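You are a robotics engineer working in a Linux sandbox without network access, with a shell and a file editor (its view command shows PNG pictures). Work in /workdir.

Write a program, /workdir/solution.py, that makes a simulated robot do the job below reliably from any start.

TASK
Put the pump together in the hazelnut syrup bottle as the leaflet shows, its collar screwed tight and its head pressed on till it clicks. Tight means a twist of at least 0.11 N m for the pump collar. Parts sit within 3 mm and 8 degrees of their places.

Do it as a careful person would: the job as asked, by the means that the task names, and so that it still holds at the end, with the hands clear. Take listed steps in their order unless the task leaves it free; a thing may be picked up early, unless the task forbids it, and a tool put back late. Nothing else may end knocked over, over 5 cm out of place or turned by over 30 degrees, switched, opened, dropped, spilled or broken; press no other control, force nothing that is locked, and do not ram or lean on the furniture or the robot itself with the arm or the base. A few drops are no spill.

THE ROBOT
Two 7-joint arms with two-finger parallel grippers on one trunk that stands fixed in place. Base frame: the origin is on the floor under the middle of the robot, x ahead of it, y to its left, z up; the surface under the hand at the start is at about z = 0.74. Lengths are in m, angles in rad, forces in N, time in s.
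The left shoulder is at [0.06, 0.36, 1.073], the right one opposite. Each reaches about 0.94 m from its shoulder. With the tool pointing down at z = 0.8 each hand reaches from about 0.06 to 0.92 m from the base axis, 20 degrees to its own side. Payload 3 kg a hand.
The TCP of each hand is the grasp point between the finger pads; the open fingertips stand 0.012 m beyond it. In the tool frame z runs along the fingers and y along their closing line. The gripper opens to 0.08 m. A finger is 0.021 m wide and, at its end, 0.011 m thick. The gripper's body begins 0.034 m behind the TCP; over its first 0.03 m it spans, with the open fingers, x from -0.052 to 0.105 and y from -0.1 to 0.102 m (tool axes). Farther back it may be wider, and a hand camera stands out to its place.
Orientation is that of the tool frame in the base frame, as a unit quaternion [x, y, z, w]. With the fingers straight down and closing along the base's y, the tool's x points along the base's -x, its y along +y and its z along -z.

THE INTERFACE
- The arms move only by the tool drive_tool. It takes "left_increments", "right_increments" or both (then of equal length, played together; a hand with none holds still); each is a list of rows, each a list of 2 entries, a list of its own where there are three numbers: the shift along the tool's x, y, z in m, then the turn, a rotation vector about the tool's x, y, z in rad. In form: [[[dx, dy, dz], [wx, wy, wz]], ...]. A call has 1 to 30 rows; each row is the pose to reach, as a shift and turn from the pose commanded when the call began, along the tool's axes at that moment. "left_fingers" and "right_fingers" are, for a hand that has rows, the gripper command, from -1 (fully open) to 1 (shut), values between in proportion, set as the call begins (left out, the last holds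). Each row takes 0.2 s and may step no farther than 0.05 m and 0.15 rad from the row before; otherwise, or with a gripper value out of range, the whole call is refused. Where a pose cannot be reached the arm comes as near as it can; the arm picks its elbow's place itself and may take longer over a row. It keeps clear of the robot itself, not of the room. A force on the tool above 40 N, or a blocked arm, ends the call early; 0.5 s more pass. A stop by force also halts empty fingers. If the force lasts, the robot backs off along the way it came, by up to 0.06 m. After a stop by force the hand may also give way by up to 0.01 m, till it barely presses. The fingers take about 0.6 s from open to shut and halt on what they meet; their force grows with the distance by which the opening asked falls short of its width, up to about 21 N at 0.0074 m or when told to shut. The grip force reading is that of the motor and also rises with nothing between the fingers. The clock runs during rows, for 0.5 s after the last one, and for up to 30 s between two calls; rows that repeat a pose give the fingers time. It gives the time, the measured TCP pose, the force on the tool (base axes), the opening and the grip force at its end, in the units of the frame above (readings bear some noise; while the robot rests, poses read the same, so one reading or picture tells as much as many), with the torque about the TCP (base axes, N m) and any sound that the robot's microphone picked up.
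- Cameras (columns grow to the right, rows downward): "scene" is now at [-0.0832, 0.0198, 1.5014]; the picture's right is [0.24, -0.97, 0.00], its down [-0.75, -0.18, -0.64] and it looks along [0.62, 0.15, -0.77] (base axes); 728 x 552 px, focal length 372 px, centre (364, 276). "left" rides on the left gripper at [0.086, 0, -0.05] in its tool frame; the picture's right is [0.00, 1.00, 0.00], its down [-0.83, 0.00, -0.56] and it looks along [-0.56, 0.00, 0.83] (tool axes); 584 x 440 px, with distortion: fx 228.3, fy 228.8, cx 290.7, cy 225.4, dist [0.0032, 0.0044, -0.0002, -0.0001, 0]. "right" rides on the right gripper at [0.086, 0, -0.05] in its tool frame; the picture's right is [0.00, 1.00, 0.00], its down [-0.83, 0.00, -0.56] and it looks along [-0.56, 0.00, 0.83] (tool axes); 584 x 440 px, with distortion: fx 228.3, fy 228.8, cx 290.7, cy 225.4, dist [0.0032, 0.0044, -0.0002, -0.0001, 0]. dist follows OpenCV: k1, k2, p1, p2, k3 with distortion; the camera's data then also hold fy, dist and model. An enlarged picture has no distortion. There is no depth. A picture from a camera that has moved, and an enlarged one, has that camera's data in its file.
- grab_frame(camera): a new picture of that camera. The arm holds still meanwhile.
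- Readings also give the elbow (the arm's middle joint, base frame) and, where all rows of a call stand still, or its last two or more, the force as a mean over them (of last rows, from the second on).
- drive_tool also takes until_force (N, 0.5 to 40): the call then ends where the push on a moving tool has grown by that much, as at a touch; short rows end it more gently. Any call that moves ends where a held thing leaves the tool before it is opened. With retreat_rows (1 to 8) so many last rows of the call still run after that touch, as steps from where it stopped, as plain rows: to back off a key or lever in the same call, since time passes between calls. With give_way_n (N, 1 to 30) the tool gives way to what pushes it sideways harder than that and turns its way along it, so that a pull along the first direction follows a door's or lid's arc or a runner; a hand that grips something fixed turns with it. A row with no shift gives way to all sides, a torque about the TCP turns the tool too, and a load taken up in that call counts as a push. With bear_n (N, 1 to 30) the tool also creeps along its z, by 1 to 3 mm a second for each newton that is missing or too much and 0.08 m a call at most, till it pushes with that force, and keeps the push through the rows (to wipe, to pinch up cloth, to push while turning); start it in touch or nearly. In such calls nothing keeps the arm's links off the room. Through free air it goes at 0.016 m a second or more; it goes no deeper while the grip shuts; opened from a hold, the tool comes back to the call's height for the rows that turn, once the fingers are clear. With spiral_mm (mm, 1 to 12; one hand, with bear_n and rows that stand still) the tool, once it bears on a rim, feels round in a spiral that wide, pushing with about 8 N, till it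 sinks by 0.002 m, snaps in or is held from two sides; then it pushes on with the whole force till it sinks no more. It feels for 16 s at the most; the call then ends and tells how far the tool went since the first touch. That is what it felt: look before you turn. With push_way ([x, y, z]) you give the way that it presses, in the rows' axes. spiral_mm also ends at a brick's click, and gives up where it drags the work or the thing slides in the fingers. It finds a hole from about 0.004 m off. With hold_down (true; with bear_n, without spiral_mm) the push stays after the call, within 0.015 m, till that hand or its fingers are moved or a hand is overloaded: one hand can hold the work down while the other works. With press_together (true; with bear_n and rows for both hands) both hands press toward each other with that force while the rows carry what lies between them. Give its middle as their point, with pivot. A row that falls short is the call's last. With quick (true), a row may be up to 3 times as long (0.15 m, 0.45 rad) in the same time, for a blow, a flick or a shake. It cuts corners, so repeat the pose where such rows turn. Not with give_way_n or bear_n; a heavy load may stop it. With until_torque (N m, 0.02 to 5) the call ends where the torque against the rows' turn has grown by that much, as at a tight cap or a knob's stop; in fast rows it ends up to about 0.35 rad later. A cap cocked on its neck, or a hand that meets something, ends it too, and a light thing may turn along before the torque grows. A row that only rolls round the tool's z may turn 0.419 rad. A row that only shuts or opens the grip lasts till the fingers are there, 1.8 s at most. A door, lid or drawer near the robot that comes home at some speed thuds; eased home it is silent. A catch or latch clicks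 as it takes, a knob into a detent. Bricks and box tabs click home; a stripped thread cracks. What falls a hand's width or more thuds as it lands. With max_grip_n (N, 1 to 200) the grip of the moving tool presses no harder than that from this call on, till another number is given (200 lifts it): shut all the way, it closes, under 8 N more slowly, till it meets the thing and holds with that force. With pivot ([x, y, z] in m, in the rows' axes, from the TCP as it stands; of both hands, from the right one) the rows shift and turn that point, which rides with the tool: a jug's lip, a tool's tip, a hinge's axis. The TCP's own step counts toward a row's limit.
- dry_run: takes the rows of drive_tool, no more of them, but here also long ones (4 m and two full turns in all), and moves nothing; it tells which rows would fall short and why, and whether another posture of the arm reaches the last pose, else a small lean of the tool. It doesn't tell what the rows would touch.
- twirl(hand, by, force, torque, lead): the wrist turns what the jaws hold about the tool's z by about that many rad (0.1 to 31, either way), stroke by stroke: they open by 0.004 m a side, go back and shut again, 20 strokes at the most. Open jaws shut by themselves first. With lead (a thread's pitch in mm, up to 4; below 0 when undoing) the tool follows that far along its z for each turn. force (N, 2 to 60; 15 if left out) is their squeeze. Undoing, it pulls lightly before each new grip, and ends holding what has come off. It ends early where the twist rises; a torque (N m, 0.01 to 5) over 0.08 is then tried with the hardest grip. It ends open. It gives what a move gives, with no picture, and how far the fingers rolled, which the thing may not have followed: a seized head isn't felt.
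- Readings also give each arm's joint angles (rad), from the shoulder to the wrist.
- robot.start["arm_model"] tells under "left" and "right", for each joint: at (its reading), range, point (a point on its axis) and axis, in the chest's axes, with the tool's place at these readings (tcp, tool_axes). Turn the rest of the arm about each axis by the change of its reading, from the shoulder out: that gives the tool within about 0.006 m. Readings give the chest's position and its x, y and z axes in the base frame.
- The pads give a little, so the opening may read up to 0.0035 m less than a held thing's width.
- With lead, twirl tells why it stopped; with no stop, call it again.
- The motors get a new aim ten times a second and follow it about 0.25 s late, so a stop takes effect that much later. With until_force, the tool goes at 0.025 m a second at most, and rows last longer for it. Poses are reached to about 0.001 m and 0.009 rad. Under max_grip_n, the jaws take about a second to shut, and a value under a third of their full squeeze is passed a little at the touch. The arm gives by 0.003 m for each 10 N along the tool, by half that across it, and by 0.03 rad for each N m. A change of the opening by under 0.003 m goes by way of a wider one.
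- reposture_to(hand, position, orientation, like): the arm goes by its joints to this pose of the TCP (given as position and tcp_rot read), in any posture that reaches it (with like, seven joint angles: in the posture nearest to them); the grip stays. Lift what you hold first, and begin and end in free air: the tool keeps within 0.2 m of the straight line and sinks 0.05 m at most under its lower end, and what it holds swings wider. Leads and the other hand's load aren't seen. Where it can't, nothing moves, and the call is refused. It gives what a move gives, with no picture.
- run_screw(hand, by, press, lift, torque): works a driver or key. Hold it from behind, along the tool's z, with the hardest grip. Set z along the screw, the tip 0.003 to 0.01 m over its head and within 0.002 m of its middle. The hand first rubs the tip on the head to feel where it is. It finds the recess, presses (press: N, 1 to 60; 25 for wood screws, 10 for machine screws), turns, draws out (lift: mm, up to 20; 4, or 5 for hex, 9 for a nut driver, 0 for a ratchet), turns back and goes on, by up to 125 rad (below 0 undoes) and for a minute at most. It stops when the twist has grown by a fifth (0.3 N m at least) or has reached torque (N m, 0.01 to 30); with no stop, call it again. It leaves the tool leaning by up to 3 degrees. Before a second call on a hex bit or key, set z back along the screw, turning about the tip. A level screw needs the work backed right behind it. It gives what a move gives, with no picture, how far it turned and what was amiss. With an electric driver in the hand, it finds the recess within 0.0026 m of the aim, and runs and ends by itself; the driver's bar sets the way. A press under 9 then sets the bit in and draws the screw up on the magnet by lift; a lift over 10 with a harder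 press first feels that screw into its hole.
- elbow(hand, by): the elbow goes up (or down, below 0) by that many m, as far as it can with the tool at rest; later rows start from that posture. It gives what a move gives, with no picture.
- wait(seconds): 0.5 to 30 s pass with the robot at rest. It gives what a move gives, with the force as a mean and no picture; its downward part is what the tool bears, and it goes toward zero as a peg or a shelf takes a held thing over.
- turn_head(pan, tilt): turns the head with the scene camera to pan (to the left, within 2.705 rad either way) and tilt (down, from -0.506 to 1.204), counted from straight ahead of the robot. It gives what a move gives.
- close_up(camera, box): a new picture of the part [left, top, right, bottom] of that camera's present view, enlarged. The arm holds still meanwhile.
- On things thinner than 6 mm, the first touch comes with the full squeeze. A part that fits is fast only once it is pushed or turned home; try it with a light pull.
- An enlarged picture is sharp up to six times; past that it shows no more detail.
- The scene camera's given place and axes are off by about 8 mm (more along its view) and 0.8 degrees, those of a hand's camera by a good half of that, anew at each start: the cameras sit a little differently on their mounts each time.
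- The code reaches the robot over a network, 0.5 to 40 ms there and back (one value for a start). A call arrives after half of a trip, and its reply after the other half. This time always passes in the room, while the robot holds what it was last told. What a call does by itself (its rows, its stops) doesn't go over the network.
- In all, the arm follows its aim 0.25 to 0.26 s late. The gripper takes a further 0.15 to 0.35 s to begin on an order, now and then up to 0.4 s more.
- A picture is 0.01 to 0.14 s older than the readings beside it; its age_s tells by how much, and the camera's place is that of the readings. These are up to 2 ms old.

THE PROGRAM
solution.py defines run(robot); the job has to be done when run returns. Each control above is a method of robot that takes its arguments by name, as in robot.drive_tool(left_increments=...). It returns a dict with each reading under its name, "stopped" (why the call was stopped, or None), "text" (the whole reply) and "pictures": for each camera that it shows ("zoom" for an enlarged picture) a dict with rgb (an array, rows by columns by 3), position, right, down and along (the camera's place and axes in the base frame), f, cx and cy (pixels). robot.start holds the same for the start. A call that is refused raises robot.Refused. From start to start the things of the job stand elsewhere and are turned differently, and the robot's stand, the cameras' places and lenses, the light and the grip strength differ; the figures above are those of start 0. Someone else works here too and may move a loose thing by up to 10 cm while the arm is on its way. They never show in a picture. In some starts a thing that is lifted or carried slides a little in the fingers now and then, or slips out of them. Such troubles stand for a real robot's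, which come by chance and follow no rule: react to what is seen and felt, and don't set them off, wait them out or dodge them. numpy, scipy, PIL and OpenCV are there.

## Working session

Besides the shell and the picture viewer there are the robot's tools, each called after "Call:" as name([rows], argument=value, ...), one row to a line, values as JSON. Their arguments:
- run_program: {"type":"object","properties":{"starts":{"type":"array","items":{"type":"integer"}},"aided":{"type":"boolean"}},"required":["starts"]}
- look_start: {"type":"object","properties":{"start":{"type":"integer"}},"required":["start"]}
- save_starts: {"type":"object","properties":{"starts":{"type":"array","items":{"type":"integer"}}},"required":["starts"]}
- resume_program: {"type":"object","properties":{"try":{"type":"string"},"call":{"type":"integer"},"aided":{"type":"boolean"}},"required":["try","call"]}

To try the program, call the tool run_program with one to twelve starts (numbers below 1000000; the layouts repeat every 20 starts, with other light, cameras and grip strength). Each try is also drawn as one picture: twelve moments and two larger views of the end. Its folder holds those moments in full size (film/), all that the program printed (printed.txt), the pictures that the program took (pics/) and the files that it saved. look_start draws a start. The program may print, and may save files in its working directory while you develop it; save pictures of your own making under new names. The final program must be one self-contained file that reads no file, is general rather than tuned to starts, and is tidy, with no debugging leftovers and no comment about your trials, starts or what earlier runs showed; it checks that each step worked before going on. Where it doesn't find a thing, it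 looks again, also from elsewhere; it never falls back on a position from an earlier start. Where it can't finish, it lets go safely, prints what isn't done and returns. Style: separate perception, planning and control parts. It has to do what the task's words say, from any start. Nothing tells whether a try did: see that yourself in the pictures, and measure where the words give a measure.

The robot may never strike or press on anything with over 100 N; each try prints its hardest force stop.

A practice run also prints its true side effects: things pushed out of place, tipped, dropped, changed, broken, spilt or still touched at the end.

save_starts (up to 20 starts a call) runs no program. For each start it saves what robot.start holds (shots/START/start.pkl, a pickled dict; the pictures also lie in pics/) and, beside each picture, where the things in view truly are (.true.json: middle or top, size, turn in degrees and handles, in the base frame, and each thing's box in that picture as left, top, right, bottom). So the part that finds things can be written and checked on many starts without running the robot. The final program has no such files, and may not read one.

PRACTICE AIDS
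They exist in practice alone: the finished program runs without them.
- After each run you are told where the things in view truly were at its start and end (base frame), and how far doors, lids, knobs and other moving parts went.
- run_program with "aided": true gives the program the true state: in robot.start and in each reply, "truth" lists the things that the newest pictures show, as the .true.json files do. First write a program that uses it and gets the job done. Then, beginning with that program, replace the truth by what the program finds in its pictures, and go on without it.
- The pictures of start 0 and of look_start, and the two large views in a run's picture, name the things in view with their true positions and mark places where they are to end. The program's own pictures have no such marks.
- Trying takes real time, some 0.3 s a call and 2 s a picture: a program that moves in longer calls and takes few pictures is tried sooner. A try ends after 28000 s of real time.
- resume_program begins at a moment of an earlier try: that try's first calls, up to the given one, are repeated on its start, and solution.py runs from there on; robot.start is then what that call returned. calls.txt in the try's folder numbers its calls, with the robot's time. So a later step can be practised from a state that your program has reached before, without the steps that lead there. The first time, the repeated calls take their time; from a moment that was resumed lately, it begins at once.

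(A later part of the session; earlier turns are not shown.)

```bash
cd /workdir && ls && wc -l src/*.py && cat src/00_base.py src/10_models.py
```

```text
__pycache__
ba.py
build.sh
data
dbg.py
dev.py
e1.py
e2.py
e3.py
ed.py
exp.py
fing.py
kin.py
last.py
lib.py
lk.py
mont.py
o1.txt
o2.txt
o_c.txt
o_h.txt
o_p.txt
o_s.txt
pics
pump.py
res.py
runs
shots
solution.py
src
start0
summ.py
t1.py
t10.py
t11.py
t12.py
t13.py
t14.py
t15.py
t16.py
t17.py
t18.py
t19.py
t2.py
t20.py
t3.py
t4.py
t5.py
t6.py
t7.py
t8.py
t9.py
tab.py
vis.py
  104 src/00_base.py
  183 src/10_models.py
  256 src/20_view.py
  231 src/25_find.py
  303 src/30_plan.py
  194 src/40_control.py
  207 src/50_scene.py
  505 src/60_job.py
 1983 total
"""Puts the syrup pump together: barrel, spring, plunger, collar and head, in that order.

The file has these parts: geometry, models of the things, perception, planning, control, the job.
Lengths are in m and angles in rad, in the robot's base frame unless a name or comment says otherwise.
"""
import itertools
import math
from dataclasses import dataclass
from functools import cached_property, partial
from typing import NamedTuple

import cv2
import numpy as np
from scipy.optimize import least_squares
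from scipy.spatial.transform import Rotation

MM = 1e-3
DEG = math.pi / 180
UP = np.array([0.0, 0.0, 1.0])


class Setback(Exception):
    """A step did not work out; the job looks again and has another go."""


# ======================================================================================
# Geometry
# ======================================================================================

def unit(vectors):
    vectors = np.asarray(vectors, float)
    return vectors / np.maximum(np.linalg.norm(vectors, axis=-1, keepdims=True), 1e-12)


def length(vector):
    return float(np.linalg.norm(vector))


def wrap(angle):
    return (angle + math.pi) % math.tau - math.pi


def heading(vector):
    return math.atan2(vector[1], vector[0])


def turn(rotation_vector):
    return Rotation.from_rotvec(rotation_vector).as_matrix()


def turn_of(matrix):
    return Rotation.from_matrix(matrix).as_rotvec()


def about_y(angle):
    c, s = math.cos(angle), math.sin(angle)
    return np.array([[c, 0, s], [0, 1.0, 0], [-s, 0, c]])


def about_z(angle):
    c, s = math.cos(angle), math.sin(angle)
    return np.array([[c, -s, 0], [s, c, 0], [0, 0, 1.0]])


def lattice(*axes):
    """Every combination of the values given for each axis, one combination a row."""
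    return np.stack(np.meshgrid(*map(np.atleast_1d, axes), indexing="ij"), -1).reshape(-1, len(axes)).astype(float)


def span(reach, step):
    """Values from -reach to reach that include zero."""
    count = math.ceil(reach / step - 1e-9)
    return np.arange(-count, count + 1) * step


class Pose(NamedTuple):
    """A place p and a rotation matrix R; calling it carries points out of its own frame."""
    p: np.ndarray
    R: np.ndarray = np.eye(3)

    def __call__(self, points):
        return np.asarray(points) @ self.R.T + self.p

    def __matmul__(self, other):
        return Pose(self(other.p), self.R @ other.R)

    def local(self, points):
        return (np.asarray(points) - self.p) @ self.R

    def inverse(self):
        return Pose(-self.p @ self.R, self.R.T)

    def on_axis(self, height):
        return self.p + height * self.axis

    @property
    def axis(self):
        return self.R[:, 2]

    @property
    def tilt(self):
        return math.acos(np.clip(self.R[2, 2], -1, 1))


# ======================================================================================
# Models of the things
# ======================================================================================

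class Shape:
    """A solid of revolution about z with inner rims, and a bent round wire. Measures are given in mm."""

    def __init__(self, profile=(), rims=(), wire=(), wire_radius=0.0):
        self.profile = np.reshape(profile, (-1, 2)) * MM
        self.rims = np.reshape(rims, (-1, 2)) * MM
        self.wire_radius = wire_radius * MM
        self.wire = np.reshape(wire, (-1, 3)) * MM
        if len(self.wire):
            run = np.r_[0, np.cumsum(np.linalg.norm(np.diff(self.wire, axis=0), axis=1))]
            marks = np.arange(0, run[-1], max(0.9 * MM, self.wire_radius / 3))
            self.wire = np.column_stack([np.interp(marks, run, column) for column in self.wire.T])

    @cached_property
    def skin(self):
        """Points spread over the surface."""
        angles = np.arange(12) * math.tau / 12
        ring = np.column_stack([np.cos(angles), np.sin(angles), 0 * angles])
        points = [ring * radius + z * UP for a, b in zip(self.profile, self.profile[1:])
                  for radius, z in np.linspace(a, b, 2 + int(length(b - a) / (10 * MM)))]
        points += [self.wire[::6] + self.wire_radius * side for side in np.vstack([np.eye(3), -np.eye(3)])]
        return np.vstack(points)

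    @cached_property
    def core(self):
        """Points well inside the body, to sample its colour at."""
        if not len(self.profile):
            return self.wire[::5]
        heights = np.linspace(self.profile[0, 1], self.profile[-1, 1], 12)[1:-1]
        sides = np.array([[0.6, 0, 0], [-0.6, 0, 0], [0, 0.6, 0], [0, -0.6, 0]])
        return np.vstack([sides * self.radius_at(z) + z * UP for z in heights] + [self.wire[::2]])

    @cached_property
    def middle(self):
        """The middle of the bulk."""
        if not len(self.profile) or not self.wire_radius and len(self.wire):
            return (self.wire.min(0) + self.wire.max(0)) / 2
        heights = np.linspace(self.profile[0, 1], self.profile[-1, 1], 100)
        return UP * np.average(heights, weights=self.radius_at(heights) ** 2)

    @cached_property
    def height(self):
        return float(self.skin[:, 2].max())

    def radius_at(self, z):
        heights = self.profile[:, 1] + np.arange(len(self.profile)) * 1e-9
        return np.interp(z, heights, self.profile[:, 0], left=0, right=0)

    def hides(self, points, eye):
        """Which of the points this shape hides from the eye, both given in the shape's frame."""
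        rays = unit(eye - points)
        hidden = np.zeros(len(points), bool)
        if len(self.profile):
            size = 0.7 * self.height + self.profile[:, 0].max()
            nearest = np.maximum(((self.height / 2 * UP - points) * rays).sum(1) - size, 0)
            steps = nearest[:, None] + np.r_[np.geomspace(0.8 * MM, 8 * MM, 7), np.linspace(10 * MM, 2 * size, 30)]
            probes = points[:, None] + rays[:, None] * steps[..., None]
            radius = np.minimum(self.radius_at(probes[..., 2] - 0.1 * MM), self.radius_at(probes[..., 2] + 0.1 * MM))
            hidden |= (np.hypot(probes[..., 0], probes[..., 1]) < radius - 0.15 * MM).any(1)
        if self.wire_radius:
            ahead = rays @ self.wire.T - (rays * points).sum(1)[:, None]
            squared = (self.wire ** 2).sum(1) - 2 * points @ self.wire.T + (points ** 2).sum(1)[:, None]
            hidden |= ((ahead > self.wire_radius) & (squared - ahead ** 2 < (0.93 * self.wire_radius) ** 2)).any(1)
        return hidden

    def contour(self, eye, step):
        """The edges seen from the eye, as points about a step apart and their tangents."""
        pieces = list(self._solid_edges(eye, step)) if len(self.profile) else []
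        if len(self.wire):
            stride = max(1, round(step / length(self.wire[1] - self.wire[0])))
            line, along = self.wire[::stride], unit(np.gradient(self.wire, axis=0))[::stride]
            across = unit(np.cross(along, eye - line)) * self.wire_radius
            pieces += [(line + across, along), (line - across, along)]
        points, tangents = (np.vstack(column) for column in zip(*pieces))
        seen = ~self.hides(points, eye)
        return points[seen], tangents[seen]

    def _solid_edges(self, eye, step):
        outline = np.vstack([[0, self.profile[0, 1]], self.profile, [0, self.profile[-1, 1]]])
        sides = np.diff(outline, axis=0)
        normals = unit(sides[:, ::-1] * [1, -1])
        distance, bearing = max(math.hypot(eye[0], eye[1]), 1e-6), heading(eye)

        def circle(radius, z):
            angles = np.linspace(0, math.tau, max(12, int(math.tau * radius / step)), endpoint=False)
            c, s = np.cos(angles + bearing), np.sin(angles + bearing)
            return angles, np.column_stack([radius * c, radius * s, z + 0 * c]), np.column_stack([-s, c, 0 * c])

        for (radius, z), before, after in zip(self.profile, normals, normals[1:]):
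            if before[0] * after[1] - before[1] * after[0] > 0:
                angles, points, tangents = circle(radius, z)
                faces = [n[0] * (distance * np.cos(angles) - radius) + n[1] * (eye[2] - z) > 0 for n in (before, after)]
                yield points[faces[0] != faces[1]], tangents[faces[0] != faces[1]]
        for radius, z in self.rims:
            yield circle(radius, z)[1:]
        for start, side, normal in zip(outline, sides, normals):
            count = min(int(length(side) / step), 30)
            if count == 0 or abs(normal[0]) < 0.05:
                continue
            cosine = (start[0] - normal[1] / normal[0] * (eye[2] - start[1])) / distance
            line = start + side * ((np.arange(count) + 0.5) / count)[:, None]
            for angle in (bearing + math.acos(cosine), bearing - math.acos(cosine)) if abs(cosine) < 1 else ():
                plane = np.array([[math.cos(angle), math.sin(angle), 0], UP])
                yield line @ plane, np.tile(unit(side) @ plane, (count, 1))


def coil(radius, wire, height, turns, closed):
    """The middle line of a spring whose first and last turns lie closed."""
    laps = np.linspace(0, turns, round(turns * 36) + 1)
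    rise = wire * closed
    z = np.interp(laps, [0, closed, turns - closed, turns], [wire / 2, wire / 2 + rise, height - wire / 2 - rise, height - wire / 2])
    return np.column_stack([radius * np.cos(math.tau * laps), radius * np.sin(math.tau * laps), z])



def frame_wire(corners):
    return np.array([*corners, corners[0]], float)


class Grip(NamedTuple):
    """Fingers that come from one end of a part may reach as far as this height on it, where it is this wide."""
    limit: float
    width: float


@dataclass(frozen=True, eq=False)
class Thing:
    """Something to find. It rests at one of the tilts; spins is how many of its turns look different upright."""
    name: str
    shape: Shape
    tone: str
    tilts: tuple = (0,)
    spins: int = 1


@dataclass(frozen=True, eq=False, kw_only=True)
class Part(Thing):
    """A part of the pump. Its foot ends at the seat; the fingers stay over the rim; both count from the table."""
    seat: float
    rim: float
    from_top: Grip
    from_side: Grip = None
    from_foot: Grip = None


TABLE = 0.74
STAND_HEIGHT = 0.012
PLACE_TOLERANCE, ANGLE_TOLERANCE = 0.003, 8 * DEG
THREAD_PITCH = 0.003
THREAD_DEPTH = 0.009
LABEL_RADIUS, LABEL_HEIGHTS, LABEL_HALF_ANGLE = 0.0297, (0.027, 0.077), 71.5 * DEG

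LEAFLET = Thing("leaflet", Shape(wire=frame_wire([(0, -210, 0), (0, 210, 0), (153, 210, 265), (153, -210, 265)])), "pale")
STAND = Thing("drying stand", Shape([(9, 12), (9, 67)], wire=frame_wire(
    [(-27, -36, 12), (183, -36, 12), (183, 36, 12), (-27, 36, 12)])), "pale")
BOTTLE = Thing("bottle", Shape(
    [(26.85, 0), (29.5, 3.1), (29.5, 101), (27.3, 111.3), (17, 124), (14.3, 128.5), (13.95, 128.5), (13.95, 145.5)],
    rims=[(12.2, 145.5)]), "amber")

BARREL = Part("barrel", Shape(
    [(2.95, 0), (2.95, 80.2), (3.55, 80.2), (10.5, 89.35), (10.5, 135.85), (13.4, 135.85), (13.4, 137.7),
     (10.5, 137.7), (10.5, 147)], rims=[(9.25, 147)]), "ivory", tilts=(0, 86.5),
    seat=0.0105, rim=0.146, from_top=Grip(0.1377, 0.021), from_side=Grip(0.112, 0.021))
SPRING = Part("spring", Shape(wire=coil(6.75, 1.4, 36.1, 11, 0.8), wire_radius=0.7), "wiry", tilts=(0, 90), spins=4,
              seat=0.103, rim=0.1575, from_top=Grip(0.0205, 0.0149), from_side=Grip(0.0185, 0.0149))
PLUNGER = Part("plunger", Shape(
    [(6.65, 0), (7.8, 1.15), (7.8, 13.8), (7, 14), (4.9, 14), (4.9, 52.3), (3.65, 54)]), "blue", tilts=(0, 94.3),
    seat=0.139, rim=0.1575, from_top=Grip(0.034, 0.0098), from_side=Grip(0.028, 0.0098))
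COLLAR = Part("collar", Shape(
    [(18.4, 0), (18.4, 18), (15.9, 20), (14.6, 20), (14.6, 31.1), (13, 33.3)],
    rims=[(5.7, 33.3), (15.3, 0)]), "dark", tilts=(0, 180, 90), seat=0.131, rim=0.146,
    from_top=Grip(0.020, 0.0292), from_side=Grip(0.020, 0.0292), from_foot=Grip(0.013, 0.0368))
HEAD = Part("head", Shape(
    [(8.5, 0), (8.5, 11.7), (13.4, 11.7), (15, 13.3), (15, 23), (12.8, 25.5)], rims=[(5.2, 0)],
    wire=[(14, 0, 18.8), (44, 0, 18.5), (48.3, 0, 16), (51.1, 0, 9)], wire_radius=3.8), "dark",
    tilts=(0, 180, 90, -90), spins=24, seat=0.180, rim=0.164,
    from_top=Grip(0.009, 0.030), from_foot=Grip(0.0117, 0.017))
PARTS = (BARREL, SPRING, PLUNGER, COLLAR, HEAD)
```

```bash
cd /workdir && cat src/30_plan.py
```

```text
# ======================================================================================
# Planning: stances, the arms' reach, obstacles, routes and grasps
# ======================================================================================

DOWN = np.diag([-1.0, 1.0, -1.0])
TIP_CORNERS = lattice([-0.0105, 0.0105], 0, FINGERTIP)
FULL_OPENING = 0.08
HOVER = 0.04


class Stance(NamedTuple):
    """Where the TCP is and how the hand is turned.

    At zero angles the fingers point down and the camera is on the robot's side; a lean above zero lowers the camera.
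    """
    p: np.ndarray
    yaw: float = 0.0
    lean: float = 0.0
    roll: float = 0.0

    @property
    def tool(self):
        return Pose(self.p, about_z(self.yaw) @ about_y(-self.lean) @ DOWN @ about_z(self.roll))

    def at(self, p):
        return self._replace(p=np.asarray(p, float))

    def raised(self, height):
        return self.at(self.p + height * UP)

    def matching(self, tool):
        """The stance with this roll, and angles near these, that gives the tool's pose."""
        rotation = tool.R @ about_z(-self.roll) @ DOWN
        yaw = self.yaw + wrap(heading(rotation[:, 1]) - math.pi / 2 - self.yaw)
        forward = about_z(-yaw) @ rotation[:, 0]
        return Stance(tool.p, yaw, self.lean + wrap(math.atan2(forward[2], forward[0]) - self.lean), self.roll)

    def towards(self, goal, step, angle):
        """Evenly spaced stances up to the goal, no farther apart than the step and the angle."""
        start, change = np.r_[self.p, self[1:]], np.r_[goal.p, goal[1:]] - np.r_[self.p, self[1:]]
        count = max(1, math.ceil(max(length(change[:3]) / step,
                                     math.hypot(change[4], abs(change[3]) + abs(change[5])) / angle)))
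        return [Stance(row[:3], *row[3:]) for row in start + change * np.arange(1, count + 1)[:, None] / count]


def box_surface(x, y, z, step):
    axes = [np.linspace(low, high, 2 + int((high - low) / step)) for low, high in (x, y, z)]
    points = lattice(*axes)
    return points[((points == points.min(0)) | (points == points.max(0))).any(1)]


def with_radius(points, radius):
    return np.column_stack([points, np.full(len(points), radius)])


FINGER = np.vstack([lattice(np.linspace(-wide, wide, 5), np.linspace(0, thick, 4), z) for z, wide, thick in MM * np.array(
    [(12, 10.5, 12), (6, 10.5, 14.3), (0, 10.5, 14.3), (-6, 10.5, 16), (-13, 11, 20), (-20, 11, 24), (-28, 11.5, 27)])])
HAND_BODY = np.vstack([
    with_radius(box_surface((-0.032, 0.032), (-0.102, 0.102), (-0.105, -0.034), 0.011), 0.005),
    with_radius(box_surface((-0.052, -0.028), (-0.017, 0.017), (-0.078, -0.036), 0.009), 0.005),
    with_radius(box_surface((0.03, 0.105), (-0.018, 0.018), (-0.071, -0.036), 0.009), 0.005),
    with_radius(lattice(0, 0, [-0.13, -0.17, -0.21, -0.25]), 0.06),
    with_radius(lattice(0, -0.06, -0.128), 0.04)])


def hand_balls(opening):
    """The hand as balls in the tool's frame, rows of x, y, z and a radius that includes the margin to keep."""
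    finger = FINGER + [0, opening / 2, 0]
    return np.vstack([with_radius(np.vstack([finger, finger * [1, -1, 1]]), 0.001), HAND_BODY])


class Block(NamedTuple):
    """An obstacle: a box with the given half sizes, grown sideways by the radius."""
    pose: Pose
    half: np.ndarray
    radius: float = 0.0

    @classmethod
    def between(cls, low, high, frame=Pose(np.zeros(3)), radius=0.0):
        return cls(frame @ Pose(np.add(low, high) / 2), np.subtract(high, low) / 2, radius)

    def distance(self, points):
        x, y, z = (np.abs(self.pose.local(points)) - self.half).T
        flat = np.hypot(np.maximum(x, 0), np.maximum(y, 0)) + np.minimum(np.maximum(x, y), 0) - self.radius
        return np.hypot(np.maximum(flat, 0), np.maximum(z, 0)) + np.minimum(np.maximum(flat, z), 0)


def blocks_of(thing, pose):
    shape = thing.shape
    if thing is LEAFLET:
        return [Block.between((0, -0.215, 0), (0.2, 0.215, 0.31), pose @ Pose(np.zeros(3), about_y(30 * DEG)))]
    blocks = [Block.between((0, 0, low[1]), (0, 0, high[1]), pose, max(low[0], high[0]))
              for low, high in zip(shape.profile, shape.profile[1:]) if high[1] - low[1] > MM]
    if len(shape.wire):
        blocks.append(Block.between(shape.wire.min(0) - shape.wire_radius, shape.wire.max(0) + shape.wire_radius, pose))
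    if thing is STAND:
        blocks.append(Block.between((0.054, 0, 0), (0.152, 0, 0.026), pose, 0.012))
    return blocks


ROBOT_BLOCKS = [Block.between((-0.3, -0.36, 0), (0.06, 0.36, 1.15), radius=0.1)]
NEIGHBOURS_TALL = [Block.between((0.3, 0.52, 0), (1.2, 1.2, 0.98)), Block.between((0.7, 0.42, 0), (1.2, 1.2, 1.02)),
                   Block.between((0.7, -1.2, 0), (1.2, -0.48, 1.02))]
NEIGHBOURS_LOW = [Block.between((0.3, 0.39, 0), (1.2, 1.2, 0.775)), Block.between((0.3, -1.2, 0), (1.2, -0.46, 0.83))]


class Room:
    """The obstacles, made from the known things and the neighbours' workplaces on either side."""

    def __init__(self, known, wary=True):
        self.blocks = [block for thing, pose in known.items() for block in blocks_of(thing, pose)]
        self.blocks += ROBOT_BLOCKS + NEIGHBOURS_TALL + (NEIGHBOURS_LOW if wary else [])
        tops = [pose(thing.shape.skin)[:, 2].max() for thing, pose in known.items() if thing is not LEAFLET]
        self.ceiling = max([TABLE + 0.16, *tops]) + 0.02

    def clearance(self, balls, enough=0.015):
        """The least gap between the balls and the obstacles, up to what counts as enough."""
        points, radii = balls[:, :3], balls[:, 3]
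        if (points[:, 2] - radii).min() < TABLE:
            return -1.0
        middle = (points.min(0) + points.max(0)) / 2
        extent = (np.linalg.norm(points - middle, axis=1) + radii).max()
        near = [block for block in self.blocks if block.distance(middle[None])[0] < extent + enough]
        return min([enough] + [(block.distance(points) - radii).min() for block in near])

    def hand_clearance(self, stance, opening):
        balls = hand_balls(opening)
        return self.clearance(np.column_stack([stance.tool(balls[:, :3]), balls[:, 3]]))

    def route(self, start, goal, load, extra=0.0):
        """Corners of a way up over all loose things, across and down; the load is points in the tool's frame."""
        balls = np.vstack([hand_balls(FULL_OPENING), with_radius(load, 0)])
        depth = max((balls[:, 3] - balls[:, :3] @ stance.tool.R[2]).max()
                    for stance in [start] + start.towards(goal, 1, 0.3))
        safe = self.ceiling + depth + extra
        return [start.raised(max(0, safe - start.p[2])), goal.raised(max(0, safe - goal.p[2])), goal]


class Arm:
    """An arm's kinematics. Like the robot, it follows the tool with the least motion of its joints."""

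    def __init__(self, model, chest):
        self.readings, self.limits = np.array(model["at"]), np.array(model["range"])
        self.points, self.axes = chest(model["point"]), unit(model["axis"]) @ chest.R.T
        self.tool = chest @ Pose(np.array(model["tcp"]), np.array(model["tool_axes"]).T)
        self.skews = np.array([np.cross(np.eye(3), axis) for axis in self.axes])

    def forward(self, joints):
        """The tool's pose, and a point on and the direction of each joint's axis."""
        angles = (joints - self.readings)[:, None, None]
        turns = np.eye(3) + np.sin(angles) * self.skews + (1 - np.cos(angles)) * self.skews @ self.skews
        rotation, shift, points, axes = np.eye(3), np.zeros(3), np.empty((7, 3)), np.empty((7, 3))
        for k in range(7):
            points[k], axes[k] = rotation @ self.points[k] + shift, rotation @ self.axes[k]
            rotation = rotation @ turns[k]
            shift = points[k] - rotation @ self.points[k]
        return Pose(shift, rotation) @ self.tool, points, axes

    def solve(self, joints, goal):
        """The joints that reach the goal from these, or None where they fall short or come near a limit."""
        for _ in range(6):
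            tool, points, axes = self.forward(joints)
            miss = np.r_[goal.p - tool.p, 0.3 * turn_of(goal.R @ tool.R.T)]
            if length(miss) < 1.5 * MM:
                free = np.minimum(joints - self.limits[:, 0], self.limits[:, 1] - joints)
                return joints if free.min() > 0.08 and joints[3] > 0.65 else None
            slope = np.vstack([np.cross(axes, tool.p - points).T, 0.3 * axes.T])
            joints = joints + slope.T @ np.linalg.solve(slope @ slope.T + 1e-4 * np.eye(6), miss)
        return None

    def follow(self, joints, corners, room, opening):
        """The joints at the end of a way through the corners, or None if it is out of reach or blocked."""
        way = [stance for a, b in zip(corners, corners[1:]) for stance in a.towards(b, 0.05, 0.25)]
        postures = []
        for stance in way:
            joints = self.solve(joints, stance.tool)
            if joints is None:
                return None
            postures.append(joints)
        for stance, posture in zip(way[::-1], postures[::-1]):
            elbow, wrist = self.forward(posture)[1][[3, 5]]
            if room.clearance(with_radius(np.linspace(wrist, (elbow + wrist) / 2, 4), 0.07)) < 0:
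                return None
            if length((stance.p - corners[0].p)[:2]) > 0.01 and room.hand_clearance(stance, opening) < 0:
                return None
        return joints


class Grasp(NamedTuple):
    """A way to grip a part: the stance, the opening on the way there, the part's width there and its pose in the tool."""
    stance: Stance
    opening: float
    width: float
    hold: Pose


def grip_on(part, pose):
    return part.from_side if is_lying(pose) else part.from_top if pose.axis[2] > 0 else part.from_foot


def grasp_at(part, pose, yaw, lean, spare):
    """The grasp of the resting part at these angles, its fingers opened by the spare beyond the part's width."""
    grip, stance = grip_on(part, pose), Stance(pose.p, yaw, lean)
    outward = -pose.axis if grip is part.from_foot else pose.axis
    tips = TIP_CORNERS @ stance.tool.R.T
    p = pose.on_axis(grip.limit) + outward * ((-tips @ outward).max() + 0.8 * MM)
    floor = pose(part.shape.skin)[:, 2].min() + 1.5 * MM
    stance = stance.at(p).raised(max(0, floor - p[2] - tips[:, 2].min()))
    return Grasp(stance, grip.width + spare, grip.width, stance.tool.inverse() @ pose)


def end_for_end(part, pose):
    return pose @ Pose(part.shape.height * UP, np.diag([1.0, -1.0, -1.0]))


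def grasps(part, pose, room):
    """Yields each free grasp of the resting part with its cost."""
    if grip_on(part, pose) is None:
        return
    if is_lying(pose):
        poses = [pose, end_for_end(part, pose)] if part is SPRING else [pose]
        options = [(each, heading(each.axis) + yaw, lean * DEG)
                   for each in poses for yaw in (0, math.pi) for lean in (0, -10, -20, 10)]
    else:
        yaws = span(180 * DEG, 15 * DEG)[1:]
        if part is HEAD and pose.axis[2] > 0:
            yaws = np.add.outer([0, math.pi], span(24 * DEG, 12 * DEG)).ravel() + heading(pose.R[:, 0])
        options = [(pose, yaw, lean * DEG) for yaw in yaws for lean in (0, -15, 15, -30, 30)]
    for each, yaw, lean in options:
        for spare in (0.016, 0.009):
            grasp = grasp_at(part, each, wrap(yaw), lean, spare)
            gap = room.hand_clearance(grasp.stance, grasp.opening)
            if gap > 0:
                yield 4 * abs(lean) + 150 * max(0, 0.012 - gap) + 60 * (0.016 - spare), grasp
                break


def regrasp(part, pose, grasp):
    """The same kind of grasp for the part's newly measured pose."""
    before = grasp.stance.tool @ grasp.hold
    if before.axis @ pose.axis < 0:
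        pose = end_for_end(part, pose)
    column = 2 if is_lying(pose) else 0
    turned = wrap(heading(pose.R[:, column]) - heading(before.R[:, column])) if column or part is HEAD else 0
    return grasp_at(part, pose, grasp.stance.yaw + turned, grasp.stance.lean, grasp.opening - grasp.width)


def centred(hold):
    """The hold after the flat pads have pushed the part's axis into the plane between them."""
    axis = unit(hold.axis * [1, 0, 1])
    return Pose(hold.p * [1, 0, 1], turn(np.cross(hold.axis, axis)) @ hold.R)


def backed(stance, distance):
    return stance.at(stance.p - distance * stance.tool.axis)


def takings(part, pose, yaw):
    """Yields, with their costs, the grasps of a hand at that yaw on the top of a part that is held out level."""
    level = Stance(pose.on_axis(part.from_top.limit + FINGERTIP + 0.005), yaw, -math.pi / 2)
    level = level._replace(yaw=yaw + wrap(heading(pose.axis) - yaw), lean=-math.acos(pose.axis[2]))
    spout = heading(level.tool.R.T @ pose.R[:, 0])
    for roll in wrap(np.add.outer([0, math.pi], span(20 * DEG, 10 * DEG)).ravel() + spout) if part is HEAD else [0]:
        stance = level._replace(roll=roll)
        cost = abs(roll) + 2 * abs(math.sin(roll - spout)) * (part is HEAD)
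        yield cost, Grasp(stance, part.from_top.width + 0.02, part.from_top.width, stance.tool.inverse() @ pose)


def upright_lean(hold):
    """The lean of the hand at which the held part stands upright."""
    return math.atan2(-hold.axis[0], -hold.axis[2])


def carrying(hold, yaw, foot):
    """The stance at this yaw that holds the part upright with its foot at that place."""
    stance = Stance(np.zeros(3), yaw, upright_lean(hold))
    return stance.at(foot - stance.tool(hold.p))


def spout_yaw(hold, spout):
    """The hand's yaw at which the upright head's spout has that heading."""
    return wrap(spout - heading(carrying(hold, 0, np.zeros(3)).tool.R @ hold.R[:, 0]))


def release_height(part, hold):
    """The height of the part's foot when it is let go: at its seat, unless the fingers would meet the rim first."""
    tips = carrying(hold, 0, np.zeros(3)).tool(TIP_CORNERS)[:, 2].min()
    return TABLE + max(part.seat + (THREAD_DEPTH if part is COLLAR else 0), part.rim + 1.2 * MM - tips)


def placings(hold, foot, near, spout=None):
    """Stances that hold the part upright on the foot, those near the given yaw first."""
    yaws = span(300 * DEG, 20 * DEG) if spout is None else spout_yaw(hold, spout) + span(math.tau, math.tau)
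    return [carrying(hold, yaw, foot) for yaw in sorted(yaws, key=lambda yaw: abs(yaw - near))]


def free_spots(room):
    """Places on the table to set a part down on, the roomiest first."""
    spots = lattice(np.arange(0.42, 0.62, 0.04), span(0.16, 0.04), TABLE)
    gaps = [room.clearance(with_radius(spot + np.outer([0.005, 0.05, 0.1], UP), 0), 0.11) for spot in spots]
    return spots[np.argsort(np.abs(spots[:, 1]) / 10 - np.array(gaps))][:8]
```

```bash
cd /workdir && cat src/40_control.py
```

```text
# ======================================================================================
# Control: the hands and their cameras
# ======================================================================================

FAST, GENTLE, CREEP = 0.035, 0.012, 0.003
CALIBRATION_BOXES = {0.04: ([100, 265, 332, 440], [252, 265, 484, 440]),
                     FULL_OPENING: ([60, 265, 292, 440], [292, 265, 524, 440])}


class Hand:
    """One arm with its gripper and camera. It keeps its stance, and the part that it holds with that part's hold."""

    def __init__(self, robot, side, readings):
        self.robot, self.side, self.readings = robot, side, readings
        self.sign = 1 if side == "left" else -1
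        chest = Pose(np.array(readings["chest position"]), np.array(readings["chest axes"]).T)
        self.arm = Arm(readings["arm_model"][side], chest)
        self.stance = Stance(np.zeros(3)).matching(self.tool)
        self.lookout = Stance(np.array([0.35, 0.17 * self.sign, 1.09]))
        self.rest = Stance(np.array([0.36, 0.55 * self.sign, 1.15]))
        self.ready_joints = self.joints
        self.part = self.hold = None
        self.lens = robot.start["pictures"][side]
        self.mount = self.stated_mount = self.tool.inverse() @ stated_pose(self.lens)

    def read(self, name):
        return np.array(self.readings[f"{self.side}_{name}"], float)

    @property
    def tool(self):
        return Pose(self.read("position"), Rotation.from_quat(self.read("tcp_rot")).as_matrix())

    @property
    def joints(self):
        return self.read("joint angles")

    @property
    def width(self):
        return float(self.read("width"))

    @property
    def foot(self):
        return self.tool(self.hold.p)

    @property
    def load(self):
        return self.hold(self.part.shape.skin) if self.part else np.zeros((0, 3))

    def spare_turn(self, way):
        """How far the wrist of the hand pointing down can still turn counterclockwise (1) or clockwise (-1)."""
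        way *= self.sign
        return way * (self.arm.limits[6, int(way > 0)] - self.joints[6]) - 0.3

    def drive(self, rows, opening=None, near=None, **options):
        """Plays rows of shift and turn; tells whether the call ran to its end."""
        options[f"{self.side}_increments"] = [[list(map(float, half)) for half in row] for row in rows]
        if opening is not None:
            options[f"{self.side}_fingers"] = 1 - 2 * min(opening, FULL_OPENING) / FULL_OPENING
        self.readings.update(self.robot.drive_tool(**options))
        tool = self.tool
        nearest = min(near or [self.stance], key=lambda s: length(s.p - tool.p) + length(s.tool.R - tool.R))
        self.stance = nearest.matching(tool)
        return not self.readings["stopped"]

    def stay(self, rows=1, **options):
        return self.drive(np.zeros((rows, 2, 3)), **options)

    def move(self, *corners, step=FAST, **options):
        """Goes straight from corner to corner; tells whether it was not stopped on the way."""
        way = []
        for corner in corners:
            leg = (way[-1] if way else self.stance).towards(corner, step, 0.12)
            way += way[-1:] * (len(leg) > 1) + leg
        askew = turn_of(self.stance.tool.R.T @ self.tool.R)
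        count = int(length(askew) / 0.03) * (length(askew) > 0.03)
        if count:
            self.drive([((0, 0, 0), -askew * (k + 1) / count) for k in range(min(count, 30))])
        for first in range(0, len(way), 22):
            tool, batch = self.tool, way[first:first + 22]
            rows = [(tool.local(stance.p), turn_of(tool.R.T @ stance.tool.R)) for stance in batch]
            if not self.drive(rows, near=batch, **options):
                return False
        return True

    def go(self, *corners, step=FAST, **options):
        """A move through free air, which has to arrive."""
        if not self.move(*corners, step=step, **options):
            raise Setback(f"the {self.side} hand was stopped: {self.readings['stopped']}")
        if length(self.tool.p - corners[-1].p) > 0.008:
            raise Setback(f"the {self.side} hand fell short")

    def settle(self, goal):
        """Goes to the goal and corrects what is left of the arm's error."""
        for _ in range(4):
            self.go(goal, step=GENTLE)
            if length(self.tool.p - goal.p) < 0.4 * MM:
                break

    def way_to(self, goal, room, opening, start=None, joints=None, load=None):
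        """The corners of a free way to the goal and the joints there, or None."""
        start, joints = start or self.stance, self.joints if joints is None else joints
        for extra in (0, 0.08):
            corners = room.route(start, goal, self.load if load is None else load, extra)
            end = self.arm.follow(joints, [start] + corners, room, opening)
            if end is not None:
                return corners, end
        return None

    def travel(self, goal, room):
        """Goes over the loose things to the goal, by way of the ready posture where there is no direct way."""
        way = self.way_to(goal, room, self.width)
        if way is None:
            self.straighten(room)
            way = self.way_to(goal, room, self.width)
        if way is None:
            raise Setback(f"the {self.side} hand has no way to its goal")
        self.go(*way[0])

    def straighten(self, room):
        """Rises and takes the ready posture at the lookout."""
        self.move(room.route(self.stance, self.lookout, self.load, 0.06)[0])
        orientation = Rotation.from_matrix(self.lookout.tool.R).as_quat()
        try:
            self.readings.update(self.robot.reposture_to(hand=self.side, position=self.lookout.p.tolist(),
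                                                         orientation=orientation.tolist(), like=self.ready_joints.tolist()))
        except self.robot.Refused as refusal:
            raise Setback(f"the {self.side} arm cannot take its ready posture: {refusal}")
        self.stance = self.lookout.matching(self.tool)

    def set_opening(self, opening):
        """Opens or shuts the fingers and waits till they rest."""
        self.stay(opening=opening)
        for _ in range(3):
            before = self.width
            self.stay()
            if abs(self.width - before) < 0.3 * MM:
                break

    def grip(self, width):
        """Shuts the fingers; tells whether something about that wide is between them."""
        self.set_opening(0)
        return -0.004 < self.width - width < 0.003

    def still_holds(self):
        self.stay(3)
        return self.width > 0.003

    def let_go(self, spare=0.014):
        self.part = self.hold = None
        self.set_opening(self.width + spare)

    def bear(self, push, rows=8):
        """Changes to pushing with that force along the tool, giving way to whatever pushes back sideways."""
        self.stay(rows, bear_n=push, give_way_n=1)

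    def roll(self, angle, step, **options):
        """Turns about the tool's own axis, clockwise from above; gives how far it came, and whether all the way."""
        count = int(np.clip(abs(angle) / step + 1e-6, 1, 30))
        step, start = math.copysign(step, angle), self.stance
        way = [start._replace(yaw=start.yaw - step * k) for k in range(count + 1)]
        arrived = self.drive([((0, 0, 0), (0, 0, step * k)) for k in range(1, count + 1)], near=way, **options)
        return start.yaw - self.stance.yaw, arrived

    def view(self, picture, whole=None):
        tool = stated_pose(picture) @ self.stated_mount.inverse()
        return View(picture, tool, self.mount, self.width + (MM if self.part else 0), whole)

    def whole_view(self):
        return self.view(self.robot.grab_frame(camera=self.side)["pictures"][self.side])

    def close_view(self, points, margin, whole=None):
        """An enlarged picture of the points, with so much room round them."""
        lens = View(self.lens, self.tool, self.mount, self.width)
        pixels = np.clip(lens.project(points), 0, lens.size)
        needed = np.ptp(pixels, axis=0) + 2 * margin * lens.scale(np.mean(points, 0))
        half = lens.size / 2 * np.clip((needed / lens.size).max(), 1 / 6, 0.95)
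        centre = np.clip((pixels.min(0) + pixels.max(0)) / 2, half, lens.size - half)
        box = np.rint(np.r_[centre - half, centre + half]).astype(int).tolist()
        return self.view(self.robot.close_up(camera=self.side, box=box)["pictures"]["zoom"], whole)

    def calibrate(self):
        """Finds the camera's true mount from the own fingers; tells whether that worked."""
        shots = []
        for opening, boxes in CALIBRATION_BOXES.items():
            self.set_opening(opening)
            shots += [(self.robot.close_up(camera=self.side, box=box)["pictures"]["zoom"], opening) for box in boxes]
        whole = self.robot.grab_frame(camera=self.side)["pictures"][self.side]
        mount, _ = refine_mount([(whole, FULL_OPENING)], rough_mount(whole, self.mount, FULL_OPENING), (5, 4))
        mount, share = refine_mount(shots, mount, (6, 4, 4))
        if share > 0.55:
            self.mount = mount
        return share > 0.55
```

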